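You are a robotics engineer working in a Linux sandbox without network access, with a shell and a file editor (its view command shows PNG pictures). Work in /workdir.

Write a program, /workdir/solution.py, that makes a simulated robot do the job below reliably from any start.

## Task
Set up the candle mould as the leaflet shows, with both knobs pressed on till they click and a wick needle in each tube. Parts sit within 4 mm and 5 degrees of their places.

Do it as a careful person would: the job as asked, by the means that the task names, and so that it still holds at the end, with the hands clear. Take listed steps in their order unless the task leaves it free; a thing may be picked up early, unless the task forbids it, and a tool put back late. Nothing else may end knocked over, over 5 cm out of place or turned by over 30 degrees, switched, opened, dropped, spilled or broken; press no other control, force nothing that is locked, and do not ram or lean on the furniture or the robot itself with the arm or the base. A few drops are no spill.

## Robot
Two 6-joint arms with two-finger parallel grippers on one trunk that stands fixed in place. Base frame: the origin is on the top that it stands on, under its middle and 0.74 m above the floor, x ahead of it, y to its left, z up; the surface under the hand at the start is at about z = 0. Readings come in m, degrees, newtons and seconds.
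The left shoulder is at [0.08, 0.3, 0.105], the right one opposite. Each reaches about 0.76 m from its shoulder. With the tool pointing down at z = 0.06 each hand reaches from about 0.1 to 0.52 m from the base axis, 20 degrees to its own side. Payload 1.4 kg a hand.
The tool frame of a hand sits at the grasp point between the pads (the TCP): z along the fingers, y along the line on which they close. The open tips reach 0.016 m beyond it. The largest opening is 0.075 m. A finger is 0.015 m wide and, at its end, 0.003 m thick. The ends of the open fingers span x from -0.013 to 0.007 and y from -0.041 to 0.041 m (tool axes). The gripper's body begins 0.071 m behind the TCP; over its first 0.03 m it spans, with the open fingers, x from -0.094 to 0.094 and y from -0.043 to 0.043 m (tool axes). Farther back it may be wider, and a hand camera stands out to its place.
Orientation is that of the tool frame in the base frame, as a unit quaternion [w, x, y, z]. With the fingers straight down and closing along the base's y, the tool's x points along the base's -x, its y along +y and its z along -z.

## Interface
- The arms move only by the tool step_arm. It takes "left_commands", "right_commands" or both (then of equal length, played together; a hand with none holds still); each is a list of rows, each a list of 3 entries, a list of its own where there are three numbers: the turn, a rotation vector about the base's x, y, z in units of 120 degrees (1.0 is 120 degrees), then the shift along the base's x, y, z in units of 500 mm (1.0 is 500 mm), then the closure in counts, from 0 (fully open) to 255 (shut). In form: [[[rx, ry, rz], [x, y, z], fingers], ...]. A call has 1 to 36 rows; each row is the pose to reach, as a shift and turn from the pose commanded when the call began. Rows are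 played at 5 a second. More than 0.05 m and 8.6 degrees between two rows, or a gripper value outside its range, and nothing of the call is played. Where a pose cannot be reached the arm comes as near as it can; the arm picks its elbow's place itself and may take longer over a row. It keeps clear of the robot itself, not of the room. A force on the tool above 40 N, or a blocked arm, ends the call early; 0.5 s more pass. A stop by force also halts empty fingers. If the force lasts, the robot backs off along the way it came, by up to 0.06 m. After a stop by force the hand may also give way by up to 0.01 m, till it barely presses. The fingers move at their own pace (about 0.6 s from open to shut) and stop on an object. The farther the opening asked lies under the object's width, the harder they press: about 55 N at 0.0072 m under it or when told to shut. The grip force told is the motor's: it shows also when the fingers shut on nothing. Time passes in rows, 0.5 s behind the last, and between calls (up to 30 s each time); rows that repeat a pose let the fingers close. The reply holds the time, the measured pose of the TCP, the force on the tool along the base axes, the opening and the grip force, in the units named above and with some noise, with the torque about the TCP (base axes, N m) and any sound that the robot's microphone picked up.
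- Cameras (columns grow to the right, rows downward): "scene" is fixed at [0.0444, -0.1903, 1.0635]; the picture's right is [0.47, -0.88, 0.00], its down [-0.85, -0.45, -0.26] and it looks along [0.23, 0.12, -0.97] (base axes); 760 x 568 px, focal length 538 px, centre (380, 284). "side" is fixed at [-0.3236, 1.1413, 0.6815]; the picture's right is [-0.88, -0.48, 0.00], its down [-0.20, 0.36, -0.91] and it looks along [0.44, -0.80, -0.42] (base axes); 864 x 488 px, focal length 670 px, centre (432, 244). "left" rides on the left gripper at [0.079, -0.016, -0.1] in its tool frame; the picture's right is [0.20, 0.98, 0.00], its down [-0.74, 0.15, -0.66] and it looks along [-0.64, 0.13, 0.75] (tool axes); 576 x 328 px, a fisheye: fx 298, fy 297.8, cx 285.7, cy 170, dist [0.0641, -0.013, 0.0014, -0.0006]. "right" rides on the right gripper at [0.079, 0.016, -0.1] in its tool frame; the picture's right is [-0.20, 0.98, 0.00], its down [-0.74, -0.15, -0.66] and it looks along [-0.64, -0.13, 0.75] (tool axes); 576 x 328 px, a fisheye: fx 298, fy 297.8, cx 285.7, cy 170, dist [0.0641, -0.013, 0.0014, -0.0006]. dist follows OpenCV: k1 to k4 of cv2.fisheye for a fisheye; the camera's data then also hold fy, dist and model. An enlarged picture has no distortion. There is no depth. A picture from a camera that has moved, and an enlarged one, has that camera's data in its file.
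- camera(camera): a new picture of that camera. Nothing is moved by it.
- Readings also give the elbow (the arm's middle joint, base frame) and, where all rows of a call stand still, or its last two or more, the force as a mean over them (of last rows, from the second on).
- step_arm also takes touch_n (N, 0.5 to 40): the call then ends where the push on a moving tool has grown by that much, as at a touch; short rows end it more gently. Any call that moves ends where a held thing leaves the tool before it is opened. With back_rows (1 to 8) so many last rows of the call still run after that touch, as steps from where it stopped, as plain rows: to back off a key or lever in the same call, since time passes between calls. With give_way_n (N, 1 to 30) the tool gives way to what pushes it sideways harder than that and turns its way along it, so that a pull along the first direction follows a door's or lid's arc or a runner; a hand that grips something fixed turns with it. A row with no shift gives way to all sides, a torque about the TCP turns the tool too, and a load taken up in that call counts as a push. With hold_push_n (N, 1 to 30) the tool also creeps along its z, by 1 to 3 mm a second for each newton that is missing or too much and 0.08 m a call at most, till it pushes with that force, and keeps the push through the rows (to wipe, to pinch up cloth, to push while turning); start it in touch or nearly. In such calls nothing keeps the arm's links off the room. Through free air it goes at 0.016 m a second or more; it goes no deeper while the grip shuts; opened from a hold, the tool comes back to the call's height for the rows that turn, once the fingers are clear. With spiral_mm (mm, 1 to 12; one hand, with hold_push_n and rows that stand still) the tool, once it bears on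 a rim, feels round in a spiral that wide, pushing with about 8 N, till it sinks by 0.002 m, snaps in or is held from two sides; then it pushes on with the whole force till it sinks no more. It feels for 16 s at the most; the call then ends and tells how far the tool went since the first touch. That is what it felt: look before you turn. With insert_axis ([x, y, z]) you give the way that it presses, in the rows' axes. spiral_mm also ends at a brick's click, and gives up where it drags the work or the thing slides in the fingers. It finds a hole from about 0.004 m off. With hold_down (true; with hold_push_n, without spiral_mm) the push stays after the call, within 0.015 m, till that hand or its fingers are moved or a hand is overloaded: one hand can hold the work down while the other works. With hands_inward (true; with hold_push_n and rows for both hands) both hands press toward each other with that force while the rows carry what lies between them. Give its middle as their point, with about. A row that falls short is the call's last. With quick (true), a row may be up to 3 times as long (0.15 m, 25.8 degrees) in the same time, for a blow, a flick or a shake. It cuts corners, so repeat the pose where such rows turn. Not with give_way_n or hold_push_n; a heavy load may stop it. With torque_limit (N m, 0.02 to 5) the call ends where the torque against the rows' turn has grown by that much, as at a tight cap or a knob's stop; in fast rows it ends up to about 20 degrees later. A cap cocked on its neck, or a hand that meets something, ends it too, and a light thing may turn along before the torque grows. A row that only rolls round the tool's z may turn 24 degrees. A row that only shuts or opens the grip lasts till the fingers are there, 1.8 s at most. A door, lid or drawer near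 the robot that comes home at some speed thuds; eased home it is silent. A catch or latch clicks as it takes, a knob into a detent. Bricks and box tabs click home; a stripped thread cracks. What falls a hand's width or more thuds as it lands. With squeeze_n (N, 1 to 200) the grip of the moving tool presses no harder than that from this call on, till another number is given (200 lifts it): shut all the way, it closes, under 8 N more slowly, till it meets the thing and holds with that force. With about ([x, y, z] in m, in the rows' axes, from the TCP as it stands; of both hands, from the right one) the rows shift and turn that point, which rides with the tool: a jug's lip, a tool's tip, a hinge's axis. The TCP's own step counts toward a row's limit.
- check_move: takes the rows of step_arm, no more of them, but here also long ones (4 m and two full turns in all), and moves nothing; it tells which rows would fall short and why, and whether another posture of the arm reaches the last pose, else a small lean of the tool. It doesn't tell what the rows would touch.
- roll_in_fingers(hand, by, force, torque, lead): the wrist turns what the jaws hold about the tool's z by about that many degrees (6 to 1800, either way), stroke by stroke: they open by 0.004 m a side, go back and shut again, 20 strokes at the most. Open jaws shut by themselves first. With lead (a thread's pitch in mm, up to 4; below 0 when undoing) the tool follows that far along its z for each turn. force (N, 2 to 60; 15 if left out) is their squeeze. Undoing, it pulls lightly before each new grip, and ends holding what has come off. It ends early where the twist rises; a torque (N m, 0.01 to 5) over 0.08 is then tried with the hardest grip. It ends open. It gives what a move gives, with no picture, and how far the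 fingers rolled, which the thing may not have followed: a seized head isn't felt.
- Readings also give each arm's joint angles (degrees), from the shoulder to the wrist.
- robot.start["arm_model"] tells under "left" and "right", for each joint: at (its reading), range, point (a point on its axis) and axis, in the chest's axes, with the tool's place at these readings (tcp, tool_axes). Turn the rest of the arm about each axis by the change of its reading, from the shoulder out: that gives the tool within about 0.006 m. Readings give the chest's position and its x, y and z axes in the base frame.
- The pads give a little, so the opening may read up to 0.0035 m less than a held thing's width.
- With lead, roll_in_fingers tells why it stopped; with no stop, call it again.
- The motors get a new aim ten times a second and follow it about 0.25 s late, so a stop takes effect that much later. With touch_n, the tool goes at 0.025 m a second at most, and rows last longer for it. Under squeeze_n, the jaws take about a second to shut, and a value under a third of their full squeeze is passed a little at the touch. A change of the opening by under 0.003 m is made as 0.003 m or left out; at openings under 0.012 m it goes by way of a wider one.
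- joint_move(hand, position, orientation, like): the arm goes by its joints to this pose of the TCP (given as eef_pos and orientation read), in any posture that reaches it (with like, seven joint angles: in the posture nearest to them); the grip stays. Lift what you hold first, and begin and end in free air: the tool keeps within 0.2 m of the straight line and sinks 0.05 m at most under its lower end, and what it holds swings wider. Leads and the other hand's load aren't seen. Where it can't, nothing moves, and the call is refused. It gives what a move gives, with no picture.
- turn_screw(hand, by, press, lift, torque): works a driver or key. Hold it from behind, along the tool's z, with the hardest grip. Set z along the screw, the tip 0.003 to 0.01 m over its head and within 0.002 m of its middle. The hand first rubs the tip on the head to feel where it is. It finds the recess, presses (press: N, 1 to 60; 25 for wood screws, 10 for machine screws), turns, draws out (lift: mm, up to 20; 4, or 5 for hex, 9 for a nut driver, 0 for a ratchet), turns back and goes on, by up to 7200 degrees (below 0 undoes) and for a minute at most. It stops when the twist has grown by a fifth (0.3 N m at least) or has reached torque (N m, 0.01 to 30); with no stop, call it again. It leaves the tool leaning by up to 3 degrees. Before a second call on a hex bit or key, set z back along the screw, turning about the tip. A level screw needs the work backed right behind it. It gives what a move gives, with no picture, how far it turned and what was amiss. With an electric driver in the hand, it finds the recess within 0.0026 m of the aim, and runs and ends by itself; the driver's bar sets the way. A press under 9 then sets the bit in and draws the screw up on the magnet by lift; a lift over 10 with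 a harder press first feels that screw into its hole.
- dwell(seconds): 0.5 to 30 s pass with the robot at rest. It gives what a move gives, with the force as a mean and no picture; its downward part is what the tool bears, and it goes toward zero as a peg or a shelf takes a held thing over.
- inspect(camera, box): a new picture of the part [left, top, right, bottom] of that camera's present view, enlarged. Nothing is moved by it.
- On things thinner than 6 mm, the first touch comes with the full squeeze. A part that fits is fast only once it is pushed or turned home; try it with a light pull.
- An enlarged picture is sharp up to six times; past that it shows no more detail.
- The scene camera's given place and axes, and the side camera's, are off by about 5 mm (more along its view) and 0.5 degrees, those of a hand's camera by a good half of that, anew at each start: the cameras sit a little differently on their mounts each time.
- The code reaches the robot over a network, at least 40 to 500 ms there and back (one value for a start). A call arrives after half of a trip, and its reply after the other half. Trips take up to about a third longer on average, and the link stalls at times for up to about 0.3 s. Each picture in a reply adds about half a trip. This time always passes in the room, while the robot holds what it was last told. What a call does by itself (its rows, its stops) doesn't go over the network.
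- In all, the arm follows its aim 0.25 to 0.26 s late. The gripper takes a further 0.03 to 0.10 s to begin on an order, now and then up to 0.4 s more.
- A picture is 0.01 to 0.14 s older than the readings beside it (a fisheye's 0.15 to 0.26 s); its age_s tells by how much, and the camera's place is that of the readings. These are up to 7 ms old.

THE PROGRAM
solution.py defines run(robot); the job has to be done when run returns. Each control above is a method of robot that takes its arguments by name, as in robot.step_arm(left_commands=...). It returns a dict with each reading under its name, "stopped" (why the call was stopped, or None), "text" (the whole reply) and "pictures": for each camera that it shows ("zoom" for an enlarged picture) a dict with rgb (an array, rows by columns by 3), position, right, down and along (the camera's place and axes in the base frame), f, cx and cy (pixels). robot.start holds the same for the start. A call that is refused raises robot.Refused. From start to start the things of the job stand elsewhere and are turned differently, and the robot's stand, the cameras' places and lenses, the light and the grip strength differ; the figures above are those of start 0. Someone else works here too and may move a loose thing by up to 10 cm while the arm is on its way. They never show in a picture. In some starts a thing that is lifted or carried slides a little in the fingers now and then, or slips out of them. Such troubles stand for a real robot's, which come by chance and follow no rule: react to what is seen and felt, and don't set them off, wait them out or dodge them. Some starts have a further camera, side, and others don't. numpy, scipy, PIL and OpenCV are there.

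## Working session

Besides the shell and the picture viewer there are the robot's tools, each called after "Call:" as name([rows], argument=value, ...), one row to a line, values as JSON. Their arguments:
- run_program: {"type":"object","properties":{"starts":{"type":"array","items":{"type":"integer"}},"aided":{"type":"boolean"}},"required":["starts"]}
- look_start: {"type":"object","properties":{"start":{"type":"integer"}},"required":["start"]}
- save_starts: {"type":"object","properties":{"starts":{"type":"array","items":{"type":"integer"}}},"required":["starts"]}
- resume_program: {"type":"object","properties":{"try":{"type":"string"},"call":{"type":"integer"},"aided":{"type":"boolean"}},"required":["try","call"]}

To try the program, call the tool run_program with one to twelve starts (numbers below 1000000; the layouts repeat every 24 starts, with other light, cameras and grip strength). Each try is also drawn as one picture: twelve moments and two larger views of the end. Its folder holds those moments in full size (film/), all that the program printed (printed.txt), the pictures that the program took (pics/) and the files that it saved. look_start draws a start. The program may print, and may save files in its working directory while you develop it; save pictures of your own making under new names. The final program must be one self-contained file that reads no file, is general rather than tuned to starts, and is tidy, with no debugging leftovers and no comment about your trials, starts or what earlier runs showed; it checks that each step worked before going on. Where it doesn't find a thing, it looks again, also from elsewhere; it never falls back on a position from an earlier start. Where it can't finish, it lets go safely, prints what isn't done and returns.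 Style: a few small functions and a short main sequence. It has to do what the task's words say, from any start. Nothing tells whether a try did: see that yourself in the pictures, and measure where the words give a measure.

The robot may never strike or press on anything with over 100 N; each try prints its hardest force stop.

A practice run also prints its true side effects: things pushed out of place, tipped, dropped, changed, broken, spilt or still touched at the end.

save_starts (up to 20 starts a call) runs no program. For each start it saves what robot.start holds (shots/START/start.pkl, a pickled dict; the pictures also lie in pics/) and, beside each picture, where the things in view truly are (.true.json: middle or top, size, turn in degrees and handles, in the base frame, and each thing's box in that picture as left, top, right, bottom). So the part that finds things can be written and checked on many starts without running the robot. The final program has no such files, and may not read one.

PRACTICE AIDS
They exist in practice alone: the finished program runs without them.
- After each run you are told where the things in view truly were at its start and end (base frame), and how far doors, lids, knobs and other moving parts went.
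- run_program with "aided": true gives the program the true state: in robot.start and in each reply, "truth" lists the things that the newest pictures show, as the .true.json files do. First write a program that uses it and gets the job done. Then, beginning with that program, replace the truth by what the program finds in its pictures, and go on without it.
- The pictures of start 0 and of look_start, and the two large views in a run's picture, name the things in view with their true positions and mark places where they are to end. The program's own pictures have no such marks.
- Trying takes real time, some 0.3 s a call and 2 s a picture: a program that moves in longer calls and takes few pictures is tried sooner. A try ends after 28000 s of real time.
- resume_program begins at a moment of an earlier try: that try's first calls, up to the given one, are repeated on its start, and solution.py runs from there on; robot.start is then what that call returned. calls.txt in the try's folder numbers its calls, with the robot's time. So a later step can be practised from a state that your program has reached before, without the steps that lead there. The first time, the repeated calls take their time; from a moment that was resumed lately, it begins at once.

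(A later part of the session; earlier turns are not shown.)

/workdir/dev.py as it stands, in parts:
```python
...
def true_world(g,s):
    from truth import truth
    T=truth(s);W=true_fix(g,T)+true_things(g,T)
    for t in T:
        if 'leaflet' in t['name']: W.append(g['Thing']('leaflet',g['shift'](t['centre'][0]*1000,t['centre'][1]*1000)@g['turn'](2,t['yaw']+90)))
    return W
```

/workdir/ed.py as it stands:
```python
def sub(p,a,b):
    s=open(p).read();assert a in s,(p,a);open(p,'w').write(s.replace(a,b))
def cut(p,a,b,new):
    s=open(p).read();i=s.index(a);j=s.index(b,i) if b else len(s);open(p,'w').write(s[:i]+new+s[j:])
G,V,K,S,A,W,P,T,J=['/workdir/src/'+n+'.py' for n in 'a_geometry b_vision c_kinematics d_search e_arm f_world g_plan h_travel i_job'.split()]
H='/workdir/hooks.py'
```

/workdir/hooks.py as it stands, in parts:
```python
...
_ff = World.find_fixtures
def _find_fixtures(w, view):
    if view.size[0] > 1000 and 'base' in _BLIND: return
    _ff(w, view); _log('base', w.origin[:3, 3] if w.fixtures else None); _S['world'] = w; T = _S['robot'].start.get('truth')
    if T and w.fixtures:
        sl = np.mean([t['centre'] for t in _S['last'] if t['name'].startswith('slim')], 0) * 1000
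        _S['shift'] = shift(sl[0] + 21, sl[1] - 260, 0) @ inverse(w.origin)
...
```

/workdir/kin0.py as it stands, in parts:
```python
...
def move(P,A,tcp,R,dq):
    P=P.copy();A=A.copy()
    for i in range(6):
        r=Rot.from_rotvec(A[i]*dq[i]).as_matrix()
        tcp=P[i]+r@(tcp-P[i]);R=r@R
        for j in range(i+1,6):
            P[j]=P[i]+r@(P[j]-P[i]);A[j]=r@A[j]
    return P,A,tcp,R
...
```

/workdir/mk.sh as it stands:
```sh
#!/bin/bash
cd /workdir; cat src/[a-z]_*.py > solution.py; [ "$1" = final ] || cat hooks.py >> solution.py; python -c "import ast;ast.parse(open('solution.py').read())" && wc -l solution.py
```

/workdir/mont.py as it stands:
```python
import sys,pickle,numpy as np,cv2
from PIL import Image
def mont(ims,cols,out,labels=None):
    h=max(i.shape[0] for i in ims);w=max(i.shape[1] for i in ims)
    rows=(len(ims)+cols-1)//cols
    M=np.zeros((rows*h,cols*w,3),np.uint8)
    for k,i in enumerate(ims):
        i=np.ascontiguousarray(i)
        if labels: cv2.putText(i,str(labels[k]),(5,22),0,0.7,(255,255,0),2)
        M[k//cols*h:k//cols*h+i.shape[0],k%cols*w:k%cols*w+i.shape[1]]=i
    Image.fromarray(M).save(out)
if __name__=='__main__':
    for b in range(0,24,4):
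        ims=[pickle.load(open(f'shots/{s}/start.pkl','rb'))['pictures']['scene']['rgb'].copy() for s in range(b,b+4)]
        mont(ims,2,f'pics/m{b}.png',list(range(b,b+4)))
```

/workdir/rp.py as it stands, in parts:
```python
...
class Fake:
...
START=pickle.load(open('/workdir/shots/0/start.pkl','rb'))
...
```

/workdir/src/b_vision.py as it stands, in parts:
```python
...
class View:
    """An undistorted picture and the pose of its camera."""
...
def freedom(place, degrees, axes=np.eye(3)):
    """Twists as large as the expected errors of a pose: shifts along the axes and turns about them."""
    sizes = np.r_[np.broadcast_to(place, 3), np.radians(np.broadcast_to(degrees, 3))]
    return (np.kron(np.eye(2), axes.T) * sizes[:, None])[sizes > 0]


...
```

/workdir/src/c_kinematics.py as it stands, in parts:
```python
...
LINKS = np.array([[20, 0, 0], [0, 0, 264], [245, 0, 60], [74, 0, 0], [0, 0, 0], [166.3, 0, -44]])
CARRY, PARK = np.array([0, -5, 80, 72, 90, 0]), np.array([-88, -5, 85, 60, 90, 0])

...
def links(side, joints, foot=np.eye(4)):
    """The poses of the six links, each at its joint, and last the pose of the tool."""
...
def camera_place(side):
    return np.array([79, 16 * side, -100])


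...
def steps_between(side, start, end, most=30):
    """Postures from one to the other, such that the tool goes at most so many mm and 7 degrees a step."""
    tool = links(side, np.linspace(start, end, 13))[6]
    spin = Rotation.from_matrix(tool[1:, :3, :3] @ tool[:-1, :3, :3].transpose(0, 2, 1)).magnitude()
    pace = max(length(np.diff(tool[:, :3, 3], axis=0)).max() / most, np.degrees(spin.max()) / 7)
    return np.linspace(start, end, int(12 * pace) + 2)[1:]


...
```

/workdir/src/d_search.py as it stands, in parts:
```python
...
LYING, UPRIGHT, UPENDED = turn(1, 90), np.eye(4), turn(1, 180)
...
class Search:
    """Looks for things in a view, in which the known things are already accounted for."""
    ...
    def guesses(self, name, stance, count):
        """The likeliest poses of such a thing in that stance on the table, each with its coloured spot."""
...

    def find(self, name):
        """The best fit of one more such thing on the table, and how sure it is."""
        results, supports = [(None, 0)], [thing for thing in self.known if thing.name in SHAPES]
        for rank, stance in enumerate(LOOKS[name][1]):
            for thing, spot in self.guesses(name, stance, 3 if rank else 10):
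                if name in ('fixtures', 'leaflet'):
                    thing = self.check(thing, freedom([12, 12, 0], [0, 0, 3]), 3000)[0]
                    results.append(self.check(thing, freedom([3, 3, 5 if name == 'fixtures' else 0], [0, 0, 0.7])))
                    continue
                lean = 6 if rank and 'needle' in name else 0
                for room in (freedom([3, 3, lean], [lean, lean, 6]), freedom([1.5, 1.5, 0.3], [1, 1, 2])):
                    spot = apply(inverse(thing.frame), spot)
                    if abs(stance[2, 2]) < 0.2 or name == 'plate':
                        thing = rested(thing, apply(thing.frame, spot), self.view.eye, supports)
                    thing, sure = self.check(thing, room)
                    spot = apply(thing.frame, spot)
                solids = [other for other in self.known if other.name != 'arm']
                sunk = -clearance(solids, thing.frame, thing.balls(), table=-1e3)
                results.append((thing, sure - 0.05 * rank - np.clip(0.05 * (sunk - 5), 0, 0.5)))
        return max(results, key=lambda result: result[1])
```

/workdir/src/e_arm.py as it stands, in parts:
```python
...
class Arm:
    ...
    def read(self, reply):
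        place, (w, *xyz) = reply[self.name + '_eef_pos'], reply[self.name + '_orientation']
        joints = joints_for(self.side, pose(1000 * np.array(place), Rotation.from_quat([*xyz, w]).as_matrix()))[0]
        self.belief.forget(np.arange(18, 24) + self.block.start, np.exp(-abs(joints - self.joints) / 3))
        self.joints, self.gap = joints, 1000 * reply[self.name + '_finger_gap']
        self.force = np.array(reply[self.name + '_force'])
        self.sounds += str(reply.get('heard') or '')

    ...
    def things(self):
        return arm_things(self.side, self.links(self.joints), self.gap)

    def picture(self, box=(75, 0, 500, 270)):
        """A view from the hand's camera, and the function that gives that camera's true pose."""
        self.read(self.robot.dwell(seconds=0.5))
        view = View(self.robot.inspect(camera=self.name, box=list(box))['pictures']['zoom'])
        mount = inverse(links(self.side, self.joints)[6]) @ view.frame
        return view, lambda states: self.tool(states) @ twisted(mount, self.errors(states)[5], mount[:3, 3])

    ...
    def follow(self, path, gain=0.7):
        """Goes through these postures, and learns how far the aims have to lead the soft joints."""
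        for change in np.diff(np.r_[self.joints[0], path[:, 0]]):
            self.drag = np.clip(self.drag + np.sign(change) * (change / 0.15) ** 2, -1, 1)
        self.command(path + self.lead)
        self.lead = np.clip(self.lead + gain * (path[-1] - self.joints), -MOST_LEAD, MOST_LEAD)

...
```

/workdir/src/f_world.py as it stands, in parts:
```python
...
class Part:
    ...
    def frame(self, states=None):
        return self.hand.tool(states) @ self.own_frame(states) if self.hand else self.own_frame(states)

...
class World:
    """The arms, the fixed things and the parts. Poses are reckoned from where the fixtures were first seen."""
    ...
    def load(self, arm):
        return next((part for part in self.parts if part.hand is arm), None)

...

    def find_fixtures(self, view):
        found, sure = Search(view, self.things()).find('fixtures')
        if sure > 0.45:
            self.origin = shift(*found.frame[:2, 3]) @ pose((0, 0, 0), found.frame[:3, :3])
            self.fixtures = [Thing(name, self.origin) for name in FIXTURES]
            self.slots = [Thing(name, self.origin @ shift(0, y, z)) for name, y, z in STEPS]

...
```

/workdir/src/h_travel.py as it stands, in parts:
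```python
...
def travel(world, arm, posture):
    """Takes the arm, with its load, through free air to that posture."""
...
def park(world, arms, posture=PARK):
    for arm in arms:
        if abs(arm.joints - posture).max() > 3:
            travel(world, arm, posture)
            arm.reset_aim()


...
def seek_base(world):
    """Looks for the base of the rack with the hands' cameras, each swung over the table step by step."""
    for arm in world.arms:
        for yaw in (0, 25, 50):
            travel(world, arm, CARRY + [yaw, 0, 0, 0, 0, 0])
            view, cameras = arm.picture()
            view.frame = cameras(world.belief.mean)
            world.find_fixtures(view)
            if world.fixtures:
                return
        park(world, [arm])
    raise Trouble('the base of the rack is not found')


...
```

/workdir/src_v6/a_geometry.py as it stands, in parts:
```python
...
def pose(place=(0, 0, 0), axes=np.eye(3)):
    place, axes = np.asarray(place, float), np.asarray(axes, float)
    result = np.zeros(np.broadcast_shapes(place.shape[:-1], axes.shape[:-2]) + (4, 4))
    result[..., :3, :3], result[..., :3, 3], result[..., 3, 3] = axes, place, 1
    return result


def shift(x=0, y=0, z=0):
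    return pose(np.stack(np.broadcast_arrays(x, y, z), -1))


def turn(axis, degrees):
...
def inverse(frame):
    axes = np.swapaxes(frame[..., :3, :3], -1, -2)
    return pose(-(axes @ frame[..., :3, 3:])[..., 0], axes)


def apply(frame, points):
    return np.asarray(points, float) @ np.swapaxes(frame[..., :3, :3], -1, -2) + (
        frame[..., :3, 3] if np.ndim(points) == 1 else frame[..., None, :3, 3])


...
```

View /workdir/pics/v.png

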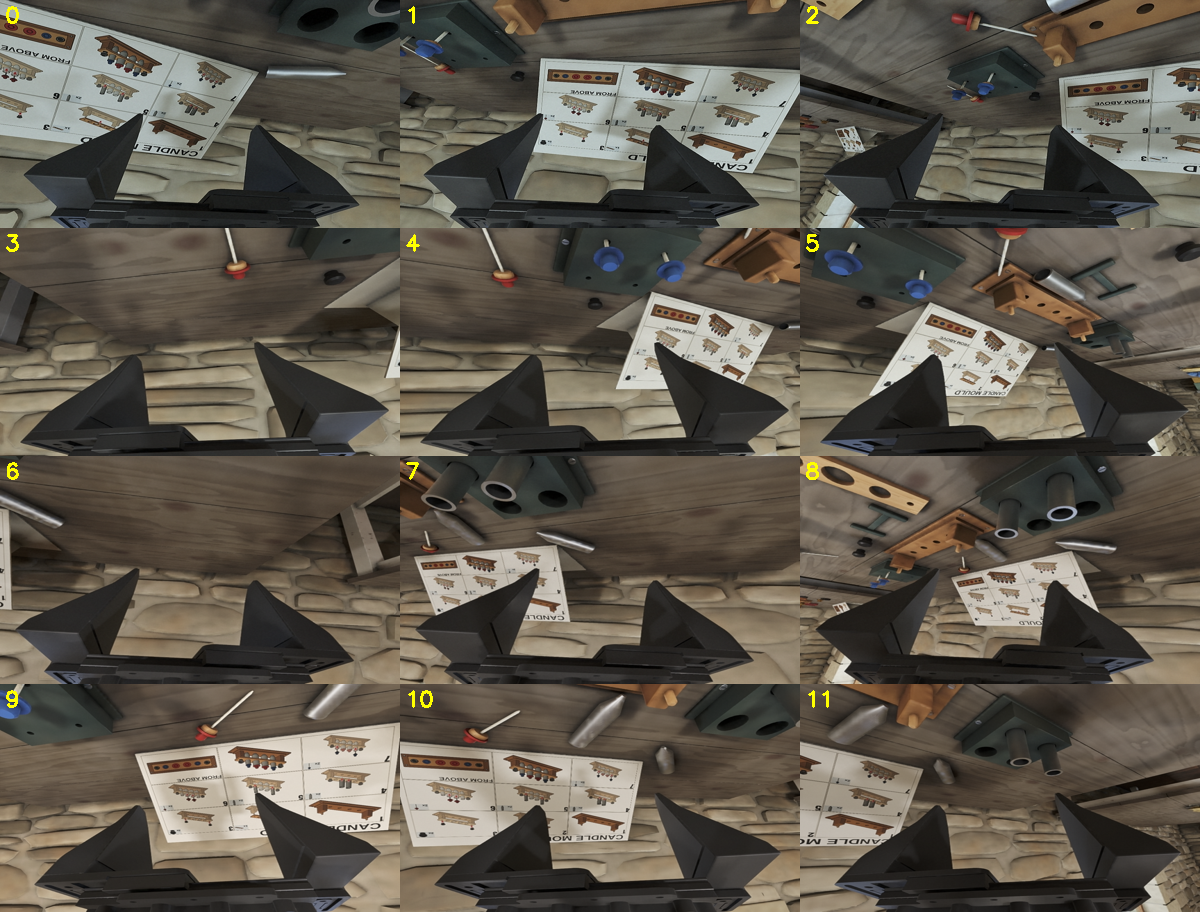

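```bash
cd /workdir; export OMP_NUM_THREADS=1 OPENBLAS_NUM_THREADS=1; python - <<'E'
from ed import *
sub(S,'''    def find(self, name):
        """The best fit of one more such thing on the table, and how sure it is."""''','''    def find(self, name, sway=0):
        """The best fit of one more such thing on the table, and how sure it is. The camera may be sway degrees off."""''')
sub(S,"freedom([12, 12, 0], [0, 0, 3]), 3000)[0]","freedom([12, 12, 4 * sway], [sway, sway, 3]), 3000)[0]")
sub(W,'''    def find_fixtures(self, view):
        found, sure = Search(view, self.things()).find('fixtures')
        if sure > 0.45:
            self.origin = shift(*found.frame[:2, 3]) @ pose((0, 0, 0), found.frame[:3, :3])
''','''    def find_fixtures(self, view, sway=0):
        found, sure = Search(view, self.things()).find('fixtures', sway)
        if sure > 0.45:
            level = turn(2, np.degrees(np.arctan2(*found.frame[1::-1, 0])))
            place = view.eye - apply(level, apply(inverse(found.frame), view.eye))
            self.origin = shift(*place[:2]) @ level
''')
sub(H,"def _find_fixtures(w, view):","def _find_fixtures(w, view, *a):")
sub(H,"_ff(w, view);","_ff(w, view, *a);")
E
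cat > t_base.py <<'E'
from rp import *
from PIL import Image
from multiprocessing import Pool
np.set_printoptions(precision=0,suppress=True,linewidth=200)
def one(d):
    s=int(d.split('start')[1])%24; o=true_world(globals(),s)[0].frame; out=d[5:]
    fs=[f for f in sorted(glob.glob(d+'/pics/*zoom.json')) if json.load(open(f))['f']<500][:3]
    for f in fs:
        p=json.load(open(f)); p['rgb']=np.array(Image.open(f[:-4]+'png').convert('RGB'))
        w=World(Fake(START,[]))
        for a in w.arms: a.joints=PARK*1.
        t0=time.time(); w.find_fixtures(View(p),2.5)
        out+=' | %s %.0f'%((w.origin-o)[:2,3],np.degrees(np.arctan2(*w.origin[1::-1,0]))) if w.fixtures else ' | none'
    return out+' t%.0f'%(time.time()-t0)
if __name__=='__main__':
    for j in ([0,-10,100,85,90,0],[0,-5,100,85,90,0],[0,0,85,85,90,0],[0,5,85,86,90,0],[0,-15,110,86,90,0]):
        f=links(1,np.array(j))[6]; print(j,f[:3,3],100*f[:3,2],apply(f,camera_place(1)))
    with Pool(2) as p:
        for o in p.imap(one,sorted(glob.glob('runs/030_start*'))): print(o,flush=True)
E
python t_base.py
```

```text
[0, -10, 100, 85, 90, 0] [ 256. -300.  182.] [   9.    0. -100.] [ 169. -284.  275.]
[0, -5, 100, 85, 90, 0] [ 262. -300.  166.] [   0.    0. -100.] [ 183. -284.  266.]
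[0, 0, 85, 85, 90, 0] [ 317. -300.  206.] [ 17.   0. -98.] [ 222. -284.  291.]
[0, 5, 85, 86, 90, 0] [ 321. -300.  185.] [   7.    0. -100.] [ 235. -284.  279.]
[0, -15, 110, 86, 90, 0] [ 213. -300.  159.] [  -2.    0. -100.] [ 136. -284.  260.]
030_start82 | none | [8. 4.] -1 | none t6
030_start83 | none | none | [-11.  -6.] -1 t9
030_start84 | none | none | none t7
030_start85 | none | none | none t5
030_start86 | none | none | none t6
030_start87 | none | [-2. -0.] 4 | [13.  1.] 3 t11
030_start88 | none | none | none t5
030_start89 | none | none | none t4
```

```bash
cd /workdir; export OMP_NUM_THREADS=1 OPENBLAS_NUM_THREADS=1; cat > solution.py <<'E'
import pickle
exec(open('/workdir/dev_final.py').read())
def run(robot):
    w = World(robot); out = []
    for arm in w.arms:
        arm.follow(np.vstack([steps_between(arm.side, arm.joints, CARRY), steps_between(arm.side, CARRY, PARK)]))
    for arm in w.arms:
        for base in ([-10, 88, 86, 90, 0],):
            for yaw in (-10, 15, 40, 60):
                travel(w, arm, np.array([yaw] + base))
                robot.dwell(seconds=0.5)
                out.append((arm.name, yaw, robot.dwell(seconds=0.5), robot.inspect(camera=arm.name, box=[75, 0, 500, 270])['pictures']['zoom']))
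        park(w, [arm])
    pickle.dump(out, open('peek.pkl', 'wb'))
E
cat src/[a-z]_*.py > dev_final.py; python - <<'E'
from dev_final import *
np.set_printoptions(precision=0,suppress=True,linewidth=200)
for j in ([0,-10,88,86,90,0],):
    f=links(1,np.array(j))[6]; print(j,f[:3,3],100*f[:3,2],apply(f,camera_place(1)))
E
```

```text
[0, -10, 88, 86, 90, 0] [ 285. -300.  231.] [ 28.   0. -96.] [ 182. -284.  306.]
```

Call:
run_program(starts=[113,109,100,102], aided=true)

```text
start 113: the program ran to its end; ended at 74 s after 38 calls; force stops 0; side effects: none; picture: runs/035_start113/film.png
truly, at the start (base frame, m): rack plate middle [0.134, -0.065, 0.006], turned -95.0 degrees; slim mould tube middle [0.308, 0.442, 0.067], turned -90.0 degrees; blue wick needle middle [0.346, -0.08, 0.062], turned -90.0 degrees; slim mould tube middle [0.308, 0.378, 0.067], turned -90.0 degrees; blue wick needle middle [0.346, -0.144, 0.062], turned -90.0 degrees; thick mould tube middle [0.498, 0.458, 0.016], turned 19.0 degrees; red wick needle middle [0.273, -0.019, 0.015], turned -54.0 degrees; thick mould tube middle [0.275, 0.112, 0.015], turned 1.0 degrees; red wick needle middle [0.432, -0.248, 0.011], turned 103.0 degrees; black knob middle [0.512, -0.1, 0.015], turned 30.0 degrees; black knob middle [0.133, 0.145, 0.015], turned -62.0 degrees; candle mould leaflet middle [0.588, 0.171, 0.133], turned -100.0 degrees
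truly, at the end (base frame, m): rack plate middle [0.134, -0.065, 0.006], turned -95.0 degrees; slim mould tube middle [0.308, 0.442, 0.067], turned -90.0 degrees; blue wick needle middle [0.346, -0.08, 0.062], turned -90.0 degrees; slim mould tube middle [0.308, 0.378, 0.067], turned -90.0 degrees; blue wick needle middle [0.346, -0.144, 0.062], turned -90.0 degrees; thick mould tube middle [0.498, 0.458, 0.016], turned 19.0 degrees; red wick needle middle [0.273, -0.019, 0.015], turned -54.0 degrees; thick mould tube middle [0.275, 0.112, 0.015], turned 1.0 degrees; red wick needle middle [0.432, -0.248, 0.011], turned 103.0 degrees; black knob middle [0.512, -0.1, 0.015], turned 30.0 degrees; black knob middle [0.133, 0.145, 0.015], turned -62.0 degrees

start 109: the program ran to its end; ended at 65 s after 38 calls; force stops 0; side effects: none; picture: runs/035_start109/film.png
truly, at the start (base frame, m): rack plate middle [0.415, 0.139, 0.006], turned 90.0 degrees; slim mould tube middle [0.258, 0.442, 0.067], turned -90.0 degrees; blue wick needle middle [0.296, -0.08, 0.062], turned -90.0 degrees; slim mould tube middle [0.258, 0.378, 0.067], turned -90.0 degrees; blue wick needle middle [0.296, -0.144, 0.062], turned -90.0 degrees; thick mould tube middle [0.223, 0.321, 0.015], turned 91.0 degrees; red wick needle middle [0.246, -0.237, 0.011], turned -119.0 degrees; thick mould tube middle [0.178, 0.453, 0.016], turned -165.0 degrees; red wick needle middle [0.496, -0.174, 0.011], turned 146.0 degrees; black knob middle [0.156, 0.007, 0.015], turned 74.0 degrees; black knob middle [0.157, -0.15, 0.015], turned -68.0 degrees; candle mould leaflet middle [0.577, 0.164, 0.133], turned -89.0 degrees
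truly, at the end (base frame, m): rack plate middle [0.415, 0.139, 0.006], turned 90.0 degrees; slim mould tube middle [0.258, 0.442, 0.067], turned -90.0 degrees; blue wick needle middle [0.296, -0.08, 0.062], turned -90.0 degrees; slim mould tube middle [0.258, 0.378, 0.067], turned -90.0 degrees; blue wick needle middle [0.296, -0.144, 0.062], turned -90.0 degrees; thick mould tube middle [0.223, 0.321, 0.015], turned 91.0 degrees; red wick needle middle [0.246, -0.237, 0.011], turned -119.0 degrees; thick mould tube middle [0.178, 0.453, 0.016], turned -165.0 degrees; red wick needle middle [0.496, -0.174, 0.011], turned 146.0 degrees; black knob middle [0.156, 0.007, 0.015], turned 74.0 degrees; black knob middle [0.157, -0.15, 0.015], turned -68.0 degrees

start 100: the program ran to its end; ended at 78 s after 38 calls; force stops 0; side effects: none; picture: runs/035_start100/film.png
truly, at the start (base frame, m): rack plate middle [0.405, 0.146, 0.012], turned -79.0 degrees; slim mould tube middle [0.308, 0.392, 0.067], turned -90.0 degrees; blue wick needle middle [0.346, -0.13, 0.062], turned -90.0 degrees; slim mould tube middle [0.308, 0.328, 0.067], turned -90.0 degrees; blue wick needle middle [0.346, -0.194, 0.062], turned -90.0 degrees; thick mould tube middle [0.228, 0.441, 0.016], turned -9.0 degrees; red wick needle middle [0.243, -0.272, 0.011], turned 164.0 degrees; thick mould tube middle [0.149, 0.181, 0.016], turned -155.0 degrees; red wick needle middle [0.152, 0.033, 0.011], turned -98.0 degrees; black knob middle [0.107, -0.03, 0.015], turned 136.0 degrees; black knob middle [0.214, -0.026, 0.015], turned 125.0 degrees; candle mould leaflet middle [0.61, 0.229, 0.133], turned -102.0 degrees
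truly, at the end (base frame, m): rack plate middle [0.405, 0.146, 0.012], turned -79.0 degrees; slim mould tube middle [0.308, 0.392, 0.067], turned -90.0 degrees; blue wick needle middle [0.346, -0.13, 0.062], turned -90.0 degrees; slim mould tube middle [0.308, 0.328, 0.067], turned -90.0 degrees; blue wick needle middle [0.346, -0.194, 0.062], turned -90.0 degrees; thick mould tube middle [0.228, 0.441, 0.016], turned -9.0 degrees; red wick needle middle [0.243, -0.272, 0.011], turned 164.0 degrees; thick mould tube middle [0.149, 0.181, 0.016], turned -155.0 degrees; red wick needle middle [0.152, 0.033, 0.011], turned -98.0 degrees; black knob middle [0.107, -0.03, 0.015], turned 136.0 degrees; black knob middle [0.214, -0.026, 0.015], turned 125.0 degrees

start 102: the program ran to its end; ended at 69 s after 38 calls; force stops 0; side effects: none; picture: runs/035_start102/film.png
truly, at the start (base frame, m): rack plate middle [0.129, -0.112, 0.006], turned 8.0 degrees; slim mould tube middle [0.308, 0.092, 0.067], turned -90.0 degrees; blue wick needle middle [0.346, -0.43, 0.062], turned -90.0 degrees; slim mould tube middle [0.308, 0.028, 0.067], turned -90.0 degrees; blue wick needle middle [0.346, -0.494, 0.062], turned -90.0 degrees; thick mould tube middle [0.522, 0.033, 0.016], turned 125.0 degrees; red wick needle middle [0.467, -0.264, 0.011], turned 41.0 degrees; thick mould tube middle [0.428, -0.128, 0.016], turned 73.0 degrees; red wick needle middle [0.178, -0.503, 0.011], turned -79.0 degrees; black knob middle [0.241, -0.3, 0.015], turned -112.0 degrees; black knob middle [0.254, -0.388, 0.015], turned -34.0 degrees; candle mould leaflet middle [0.639, -0.214, 0.133], turned -91.0 degrees
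truly, at the end (base frame, m): rack plate middle [0.129, -0.112, 0.006], turned 8.0 degrees; slim mould tube middle [0.308, 0.092, 0.067], turned -90.0 degrees; blue wick needle middle [0.346, -0.43, 0.062], turned -90.0 degrees; slim mould tube middle [0.308, 0.028, 0.067], turned -90.0 degrees; blue wick needle middle [0.346, -0.494, 0.062], turned -90.0 degrees; thick mould tube middle [0.522, 0.033, 0.016], turned 125.0 degrees; red wick needle middle [0.467, -0.264, 0.011], turned 41.0 degrees; thick mould tube middle [0.428, -0.128, 0.016], turned 73.0 degrees; red wick needle middle [0.178, -0.503, 0.011], turned -79.0 degrees; black knob middle [0.241, -0.3, 0.015], turned -112.0 degrees; black knob middle [0.254, -0.388, 0.015], turned -34.0 degrees
```

```bash
cd /workdir; ./mk.sh; export OMP_NUM_THREADS=1 OPENBLAS_NUM_THREADS=1; cat > t_base.py <<'E'
from rp import *
from mont import mont
from multiprocessing import Pool
np.set_printoptions(precision=0,suppress=True,linewidth=200)
def one(d):
    s=int(d.split('start')[1])%24; o=true_world(globals(),s)[0].frame; out=d[5:]; ims=[]
    for name,yaw,r,p in pickle.load(open(d+'/peek.pkl','rb')):
        w=World(Fake(START,[]))
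        for a in w.arms: a.read(r)
        t0=time.time(); v=View(p); w.find_fixtures(v,2.5); n=len(Search(v,w.things()[4*bool(w.fixtures):]).guesses('fixtures',UPRIGHT,10))
        out+=' | %d'%n+(' %s %.0f'%((w.origin-o)[:2,3],np.degrees(np.arctan2(*w.origin[1::-1,0]))) if w.fixtures else '')
        ims.append(cv2.resize(p['rgb'],(300,171)))
    return out+' t%.0f'%(time.time()-t0),ims
if __name__=='__main__':
    I=[]
    with Pool(2) as p:
        for o,ims in p.imap(one,sorted(glob.glob('runs/035_start*'))): print(o,flush=True); I+=ims
    mont(I[:16],4,'pics/v.png',[str(k%8) for k in range(16)])
E
python t_base.py
```

```text
1964 solution.py
035_start100 | 10 | 10 [9. 1.] 2 | 10 [7. 5.] 2 | 10 [7. 9.] 2 | 6 | 10 [25. -3.] -4 | 10 [16. -8.] -4 | 10 [ 12. -12.] -4 t13
035_start102 | 6 | 10 | 10 [15. -2.] 3 | 10 [10. -1.] 3 | 10 [2. 1.] 1 | 10 [ 2. -1.] 0 | 10 [ 1. -2.] 1 | 10 t9
035_start109 | 10 | 10 [-7. -5.] -1 | 10 [-8. -7.] -1 | 10 | 10 | 10 | 10 [-14.   7.] 2 | 10 [-14.  11.] 2 t12
035_start113 | 10 [-2. -0.] -2 | 10 [ 5. -0.] -2 | 10 [10. -3.] -2 | 10 | 0 | 10 [30. -1.] -7 | 10 [18. -9.] -4 | 10 [ 14. -13.] -4 t13
```

View /workdir/pics/v.png

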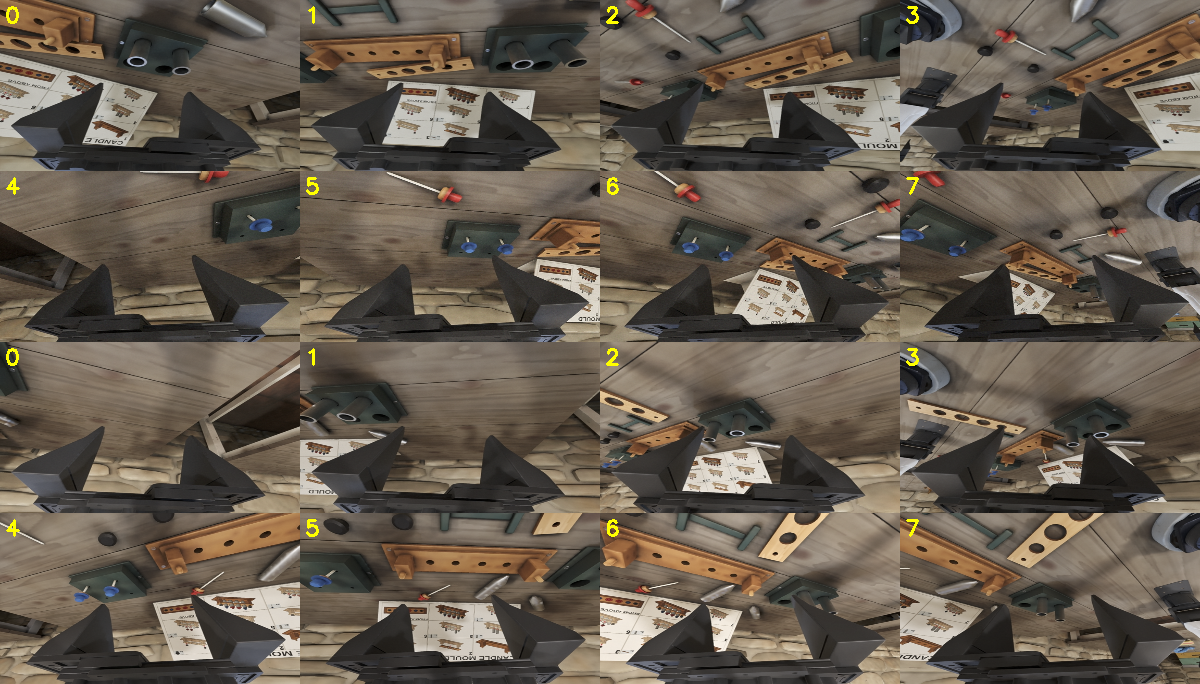

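```bash
cd /workdir; python - <<'E'
from ed import *
sub(T,'''        for yaw in (0, 25, 50):
            travel(world, arm, CARRY + [yaw, 0, 0, 0, 0, 0])
            view, cameras = arm.picture()
            view.frame = cameras(world.belief.mean)
            world.find_fixtures(view)
''','''        for yaw in (-10, 15, 40):
            travel(world, arm, STOOP + [yaw, 0, 0, 0, 0, 0])
            world.find_fixtures(arm.picture()[0], sway=2.5)
''')
sub(K,"CARRY, PARK = np.array([0, -5, 80, 72, 90, 0]), np.array([-88, -5, 85, 60, 90, 0])",
 "CARRY, STOOP, PARK = np.array([[0, -5, 80, 72, 90, 0], [0, -10, 88, 86, 90, 0], [-88, -5, 85, 60, 90, 0]])")
sub(S,"and how sure it is. The camera may be sway degrees off.","and how sure it is; the view may be sway degrees off.")
sub(H,"_ff(w, view, *a);","_ff(w, view, *a, **k);")
sub(H,"def _find_fixtures(w, view, *a):","def _find_fixtures(w, view, *a, **k):")
E
awk 'length>120{print FILENAME": "FNR": "length}' src/*.py; echo -n base > blind.txt; ./mk.sh
```

```text
1962 solution.py
```

Call:
run_program(starts=[113,109,100,102], aided=true)

```text
start 113: the program ran to its end; ended at 1142 s after 757 calls; force stops 0; side effects: none; picture: runs/036_start113/film.png
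truly, at the start (base frame, m): rack plate middle [0.134, -0.065, 0.006], turned -95.0 degrees; slim mould tube middle [0.308, 0.442, 0.067], turned -90.0 degrees; blue wick needle middle [0.346, -0.08, 0.062], turned -90.0 degrees; slim mould tube middle [0.308, 0.378, 0.067], turned -90.0 degrees; blue wick needle middle [0.346, -0.144, 0.062], turned -90.0 degrees; thick mould tube middle [0.498, 0.458, 0.016], turned 19.0 degrees; red wick needle middle [0.273, -0.019, 0.015], turned -54.0 degrees; thick mould tube middle [0.275, 0.112, 0.015], turned 1.0 degrees; red wick needle middle [0.432, -0.248, 0.011], turned 103.0 degrees; black knob middle [0.512, -0.1, 0.015], turned 30.0 degrees; black knob middle [0.133, 0.145, 0.015], turned -62.0 degrees; candle mould leaflet middle [0.588, 0.171, 0.133], turned -100.0 degrees
truly, at the end (base frame, m): rack plate middle [0.331, 0.15, 0.081], turned -90.0 degrees; slim mould tube middle [0.33, 0.081, 0.069], turned -140.0 degrees; blue wick needle middle [0.33, 0.219, 0.097], turned -60.0 degrees; slim mould tube middle [0.33, 0.219, 0.069], turned -153.0 degrees; blue wick needle middle [0.329, 0.081, 0.097], turned -98.0 degrees; thick mould tube middle [0.33, 0.126, 0.069], turned 62.0 degrees; red wick needle middle [0.33, 0.126, 0.097], turned 56.0 degrees; thick mould tube middle [0.33, 0.174, 0.069], turned 17.0 degrees; red wick needle middle [0.33, 0.174, 0.097], turned 115.0 degrees; black knob middle [0.33, 0.042, 0.102], turned -80.0 degrees; black knob middle [0.33, 0.258, 0.102], turned 23.0 degrees
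The candle mould is set up.

start 109: the program ran to its end; ended at 1075 s after 818 calls; force stops 0; side effects: none; picture: runs/036_start109/film.png
truly, at the start (base frame, m): rack plate middle [0.415, 0.139, 0.006], turned 90.0 degrees; slim mould tube middle [0.258, 0.442, 0.067], turned -90.0 degrees; blue wick needle middle [0.296, -0.08, 0.062], turned -90.0 degrees; slim mould tube middle [0.258, 0.378, 0.067], turned -90.0 degrees; blue wick needle middle [0.296, -0.144, 0.062], turned -90.0 degrees; thick mould tube middle [0.223, 0.321, 0.015], turned 91.0 degrees; red wick needle middle [0.246, -0.237, 0.011], turned -119.0 degrees; thick mould tube middle [0.178, 0.453, 0.016], turned -165.0 degrees; red wick needle middle [0.496, -0.174, 0.011], turned 146.0 degrees; black knob middle [0.156, 0.007, 0.015], turned 74.0 degrees; black knob middle [0.157, -0.15, 0.015], turned -68.0 degrees; candle mould leaflet middle [0.577, 0.164, 0.133], turned -89.0 degrees
truly, at the end (base frame, m): rack plate middle [0.281, 0.15, 0.081], turned 90.0 degrees; slim mould tube middle [0.28, 0.219, 0.069], turned -153.0 degrees; blue wick needle middle [0.279, 0.218, 0.097], turned -4.0 degrees; slim mould tube middle [0.28, 0.081, 0.069], turned 172.0 degrees; blue wick needle middle [0.28, 0.08, 0.097], turned -75.0 degrees; thick mould tube middle [0.28, 0.126, 0.069], turned 101.0 degrees; red wick needle middle [0.28, 0.173, 0.097], turned 94.0 degrees; thick mould tube middle [0.28, 0.174, 0.069], turned -165.0 degrees; red wick needle middle [0.279, 0.126, 0.097], turned 143.0 degrees; black knob middle [0.28, 0.258, 0.102], turned -148.0 degrees; black knob middle [0.28, 0.042, 0.102], turned -88.0 degrees
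the plate is not where it was
the left arm stopped in row 7 (left hand): the held thing left the tool; the commanded pose is now the measured one
The candle mould is set up.

start 100: the program ran to its end; ended at 1312 s after 794 calls; force stops 0; side effects: none; picture: runs/036_start100/film.png
truly, at the start (base frame, m): rack plate middle [0.405, 0.146, 0.012], turned -79.0 degrees; slim mould tube middle [0.308, 0.392, 0.067], turned -90.0 degrees; blue wick needle middle [0.346, -0.13, 0.062], turned -90.0 degrees; slim mould tube middle [0.308, 0.328, 0.067], turned -90.0 degrees; blue wick needle middle [0.346, -0.194, 0.062], turned -90.0 degrees; thick mould tube middle [0.228, 0.441, 0.016], turned -9.0 degrees; red wick needle middle [0.243, -0.272, 0.011], turned 164.0 degrees; thick mould tube middle [0.149, 0.181, 0.016], turned -155.0 degrees; red wick needle middle [0.152, 0.033, 0.011], turned -98.0 degrees; black knob middle [0.107, -0.03, 0.015], turned 136.0 degrees; black knob middle [0.214, -0.026, 0.015], turned 125.0 degrees; candle mould leaflet middle [0.61, 0.229, 0.133], turned -102.0 degrees
truly, at the end (base frame, m): rack plate middle [0.331, 0.1, 0.081], turned -90.0 degrees; slim mould tube middle [0.33, 0.169, 0.069], turned 127.0 degrees; blue wick needle middle [0.33, 0.168, 0.097], turned -80.0 degrees; slim mould tube middle [0.33, 0.031, 0.069], turned -154.0 degrees; blue wick needle middle [0.33, 0.03, 0.097], turned -99.0 degrees; thick mould tube middle [0.33, 0.124, 0.069], turned -23.0 degrees; red wick needle middle [0.33, 0.124, 0.097], turned 178.0 degrees; thick mould tube middle [0.33, 0.076, 0.069], turned 124.0 degrees; red wick needle middle [0.329, 0.076, 0.097], turned 45.0 degrees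; black knob middle [0.33, -0.008, 0.102], turned -39.0 degrees; black knob middle [0.33, 0.208, 0.102], turned 135.0 degrees
The candle mould is set up.

start 102: the program ran to its end; ended at 1299 s after 909 calls; force stops 0; side effects: none; picture: runs/036_start102/film.png
truly, at the start (base frame, m): rack plate middle [0.129, -0.112, 0.006], turned 8.0 degrees; slim mould tube middle [0.308, 0.092, 0.067], turned -90.0 degrees; blue wick needle middle [0.346, -0.43, 0.062], turned -90.0 degrees; slim mould tube middle [0.308, 0.028, 0.067], turned -90.0 degrees; blue wick needle middle [0.346, -0.494, 0.062], turned -90.0 degrees; thick mould tube middle [0.522, 0.033, 0.016], turned 125.0 degrees; red wick needle middle [0.467, -0.264, 0.011], turned 41.0 degrees; thick mould tube middle [0.428, -0.128, 0.016], turned 73.0 degrees; red wick needle middle [0.178, -0.503, 0.011], turned -79.0 degrees; black knob middle [0.241, -0.3, 0.015], turned -112.0 degrees; black knob middle [0.254, -0.388, 0.015], turned -34.0 degrees; candle mould leaflet middle [0.639, -0.214, 0.133], turned -91.0 degrees
truly, at the end (base frame, m): rack plate middle [0.331, -0.2, 0.081], turned 90.0 degrees; slim mould tube middle [0.33, -0.131, 0.069], turned -93.0 degrees; blue wick needle middle [0.33, -0.13, 0.097], turned -117.0 degrees; slim mould tube middle [0.33, -0.269, 0.069], turned -122.0 degrees; blue wick needle middle [0.329, -0.269, 0.097], turned 26.0 degrees; thick mould tube middle [0.33, -0.176, 0.069], turned 94.0 degrees; red wick needle middle [0.33, -0.224, 0.097], turned 107.0 degrees; thick mould tube middle [0.33, -0.224, 0.069], turned 146.0 degrees; red wick needle middle [0.33, -0.176, 0.097], turned 92.0 degrees; black knob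 middle [0.33, -0.308, 0.102], turned 119.0 degrees; black knob middle [0.33, -0.092, 0.102], turned -69.0 degrees
the right arm stopped in row 7 (right hand): the held thing left the tool; the commanded pose is now the measured one
the knob does not lie as planned
the left arm stopped in row 6 (left hand): the held thing left the tool; the commanded pose is now the measured one
The candle mould is set up.
```

```bash
cd /workdir; rm blind.txt; grep -h "^ *base" runs/036*/log.txt | tr '\n' ';'; echo; cat > contacts.py <<'E'
import sys,glob,re
for f in sorted(sum([glob.glob('runs/%s*/log.txt'%a) for a in sys.argv[1:]],[])):
    L=open(f).read().split('\n'); cur=''; last=''; out=[]
    for i,l in enumerate(L):
        if l.startswith('> '): cur=re.sub(r'\s+',' ',l[2:]).split('move(')[0].split(' call')[0]
        if l.strip().startswith('> '): last=l.split()[1]
        if 'new place' in l:
            name=l.split('new place ')[1].split(' [')[0]; kind={'rack plate':'plate','black knob':'knob','thick mould tube':'thick tube','slim mould tube':'slim tube','red wick needle':'red needle','blue wick needle':'blue needle'}.get(name,name)
            if kind not in cur: out.append('%d %s: %s moved %s during %s'%(i+1,last,kind,l.split('old ')[1],cur))
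    if out: print(f[5:-8]); print('\n'.join('   '+o for o in out[:8]), '...%d'%len(out) if len(out)>8 else '')
E
python contacts.py 028 030 036 | cut -c1-140
```

```text
base [340.5  98.7   0. ];base None;base None;base [ 344.5 -201.5    0. ];base None;base [272.1 144.9   0. ];base [327.2 149.5   0. ];
028_start72
   506 slide_down: slim tube moved 2 during carry blue needle[ 16. -294. 62.]  
028_start73
   409 slide_down: thick tube moved 2 during carry red needle[ -39. -431. 10.] 
   500 slide_down: slim tube moved 2 during carry blue needle[ 19. -231. 61.]  
028_start74
   559 slide_down: plate moved 2 during carry blue needle[ 15. -229. 61.] 
   599 slide_down: slim tube moved 2 during carry blue needle[ 14. -291. 61.]  
028_start76
   529 slide_down: slim tube moved 2 during carry blue needle[ 16. -230. 61.]  
028_start77
   600 slide_down: slim tube moved 2 during carry blue needle[ 15. -230. 62.] 
   643 slide_down: plate moved 2 during carry blue needle[ 19. -294. 61.] 
   644 slide_down: slim tube moved 2 during carry blue needle[ 19. -294. 61.]  
028_start79
   499 slide_down: thick tube moved 2 during carry red needle[ 133. -155. 11.] 
   578 slide_down: slim tube moved 2 during carry blue needle[ 15. -293. 61.]  
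028_start80
   601 slide_down: slim tube moved 2 during carry blue needle[ 16. -294. 62.] 
   602 slide_down: plate moved 2 during carry blue needle[ 16. -294. 62.]  
028_start81
   488 slide_down: thick tube moved 2 during carry red needle[-158. 258. 11.] 
   531 slide_down: slim tube moved 2 during carry blue needle[ 16. -231. 62.]  
030_start83
   391 slide_down: thick tube moved 2 during carry red needle[-131. -209. 11.] 
   477 line_up: thick tube moved 2 during carry red needle[ -1. -569. 10.] 
   565 slide_down: slim tube moved 2 during carry blue needle[ 16. -230. 62.]  
030_start84
   492 slide_down: slim tube moved 2 during carry blue needle[ 17. -228. 61.] 
   535 slide_down: slim tube moved 2 during carry blue needle[ 15. -295. 62.]  
030_start85
   380 take: candle mould leaflet moved 3 during carry red needle[ 216. -325. 11.] 
   501 slide_down: slim tube moved 2 during carry blue needle[ 15. -230. 62.]  
030_start86
   398 line_up: thick tube moved 2 during carry red needle[ -71. -267. 10.] 
   486 slide_down: plate moved 2 during carry blue needle[ 16. -231. 62.] 
   487 slide_down: slim tube moved 2 during carry blue needle[ 16. -231. 62.] 
   534 slide_down: slim tube moved 2 during carry blue needle[ 16. -294. 61.]  
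030_start87
   386 slide_down: thick tube moved 2 during carry red needle[ 267. -325. 11.]  
030_start88
   516 slide_down: slim tube moved 2 during carry blue needle[ 16. -230. 62.] 
   556 slide_down: slim tube moved 2 during carry blue needle[ 16. -295. 62.]  
030_start89
   114 take: candle mould leaflet moved 2 during carry knob[ 183. -250. 15.] 
   115 take: candle mould leaflet moved 3 during carry knob[ 183. -250. 15.] 
   171 slide_down: plate moved 2 during carry thick tube[169. 307. 15.]  
036_start100
   429 slide_down: thick tube moved 2 during carry red needle[-178. -67. 11.] 
   469 slide_down: slim tube moved 2 during carry blue needle[ 16. -231. 61.] 
   513 slide_down: slim tube moved 2 during carry blue needle[ 15. -293. 61.] 
   514 slide_down: plate moved 2 during carry blue needle[ 15. -293. 61.]  
036_start102
   567 slide_down: slim tube moved 2 during carry blue needle[ 16. -230. 62.] 
   613 slide_down: slim tube moved 2 during carry blue needle[ 15. -294. 62.]  
036_start109
   242 slide_down: plate moved 2 during carry thick tube[-59. 373. 15.] 
   405 line_up: thick tube moved 2 during carry red needle[ -35. -387. 11.] 
   427 take: candle mould leaflet moved 3 during carry red needle[ 215. -324. 11.] 
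   451 slide_down: thick tube moved 2 during carry red needle[ 215. -324. 11.] 
   532 slide_down: plate moved 2 during carry blue needle[ 15. -294. 62.] 
   533 slide_down: slim tube moved 2 during carry blue needle[ 15. -294. 62.]  
036_start113
   474 slide_down: slim tube moved 2 during carry blue needle[ 16. -294. 62.]  
```

```bash
cd /workdir; sed -n 417,431p runs/036_start109/log.txt | cut -c1-170; cat > solution.py <<'E'
import pickle
def run(robot):
    out=[robot.dwell(seconds=0.5)]
    for cam in ('scene','side','right'):
        try: out.append(robot.camera(camera=cam))
        except robot.Refused as e: print(e)
    for x in (0,380):
        for y in (0,284): out.append(robot.inspect(camera='scene',box=[x,y,x+380,y+284]))
    pickle.dump(out,open('look.pkl','wb'))
E
```

```text
> carry  red needle[ 215. -324.   11.] move(right cost 6.6 lean 90 at [13.5  0.  99. ])to[ -0. -24.  97.] call 619 t576
  > take  red needle[ 215. -324.   11.] move(right cost 6.6 lean 90 at [13.5  0.  99. ])to[ -0. -24.  97.] call 619 t576
    cmd set_fingers lag [-0.7  0.7 -5.6] z 194.8 F [ 0.5 -0.7  0.5] gap 39.4 call 620
    glide [ 2.6 -1.5 -6.3] off [ 1.1 -0.1  0.2] [ 0.3  0.  -0.1] F [-0.7 -0.7 -0.8] gap 39.4 lead 1.2 call 623
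    v75 fixtures  FAIL q0.00 len0 moved [0. 0. 0.] [0. 0. 0.] 
    v75 part red needle ok q0.87 len483 moved [ 1.1  1.  -0.4] [-0.3  0.3 -0.1] err [-0.8  1.3 -0.7] true [ 217. -324.   11.] yaw 146.0 tilt 80
    glide [  0.2   1.2 -34.3] off [ 1.2 -1.1  1.9] [0.2 0.2 0.2] F [1.3 0.2 0.8] gap 39.4 lead 0.6 call 627
    v76 fixtures  FAIL q0.00 len0 moved [0. 0. 0.] [0. 0. 0.] 
    v76 part red needle ok q0.87 len485 moved [ 0.4 -0.1 -0.4] [ 0.  0. -0.] err [-0.4  1.2 -1.1] true [ 217. -324.   11.] yaw 146.0 tilt 80
    settle 1.6 -> 1.3 in 1
    ** new place candle mould leaflet [579. 166. 133.] tilt 0 nearest old 3
    glide [ -0.8   0.9 -20.8] off [ 0.5 -0.3  0.5] [ 0.  -0.3 -0.1] F [1.3 0.7 0.2] gap 39.4 lead 0.7 call 635
    settle 0.6 -> 0.6 in 0
    cmd set_fingers lag [-2.1 -0.2  3.1] z 29.2 F [ 0.  -0.3  0.5] gap 14.2 call 636
  glide [ 0.  0. 55.] off [ 0.2 -0.2  1.7] [ 0.3 -0.3  0.1] F [-0.7  0.3 -1. ] gap 14.2 lead 1.2 call 641
```

Call:
resume_program(try="036_start109", call=635, aided=true)

```text
start 109: the program ran to its end; ended at 863 s after 8 calls; force stops 0; side effects: candle mould leaflet is still touched; picture: runs/037_start109/film.png
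truly, at the start (base frame, m): rack plate middle [0.415, 0.139, 0.006], turned 90.0 degrees; slim mould tube middle [0.258, 0.442, 0.067], turned -90.0 degrees; blue wick needle middle [0.296, -0.08, 0.062], turned -90.0 degrees; slim mould tube middle [0.258, 0.378, 0.067], turned -90.0 degrees; blue wick needle middle [0.296, -0.144, 0.062], turned -90.0 degrees; thick mould tube middle [0.223, 0.321, 0.015], turned 91.0 degrees; red wick needle middle [0.246, -0.237, 0.011], turned -119.0 degrees; thick mould tube middle [0.178, 0.453, 0.016], turned -165.0 degrees; red wick needle middle [0.496, -0.174, 0.011], turned 146.0 degrees; black knob middle [0.156, 0.007, 0.015], turned 74.0 degrees; black knob middle [0.157, -0.15, 0.015], turned -68.0 degrees; candle mould leaflet middle [0.577, 0.164, 0.133], turned -89.0 degrees
truly, at the end (base frame, m): rack plate middle [0.28, 0.15, 0.081], turned 90.0 degrees; slim mould tube middle [0.28, 0.219, 0.069], turned -153.0 degrees; blue wick needle middle [0.296, -0.08, 0.062], turned -90.0 degrees; slim mould tube middle [0.28, 0.081, 0.069], turned 172.0 degrees; blue wick needle middle [0.296, -0.144, 0.062], turned -90.0 degrees; thick mould tube middle [0.281, 0.126, 0.069], turned 101.0 degrees; red wick needle middle [0.28, 0.173, 0.097], turned 94.0 degrees; thick mould tube middle [0.28, 0.174, 0.069], turned -165.0 degrees; red wick needle middle [0.496, -0.174, 0.011], turned 146.0 degrees; black knob middle [0.28, 0.258, 0.102], turned -148.0 degrees; black knob middle [0.28, 0.042, 0.102], turned -88.0 degrees; candle mould leaflet middle [0.579, 0.166, 0.133], turned -89.0 degrees
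```

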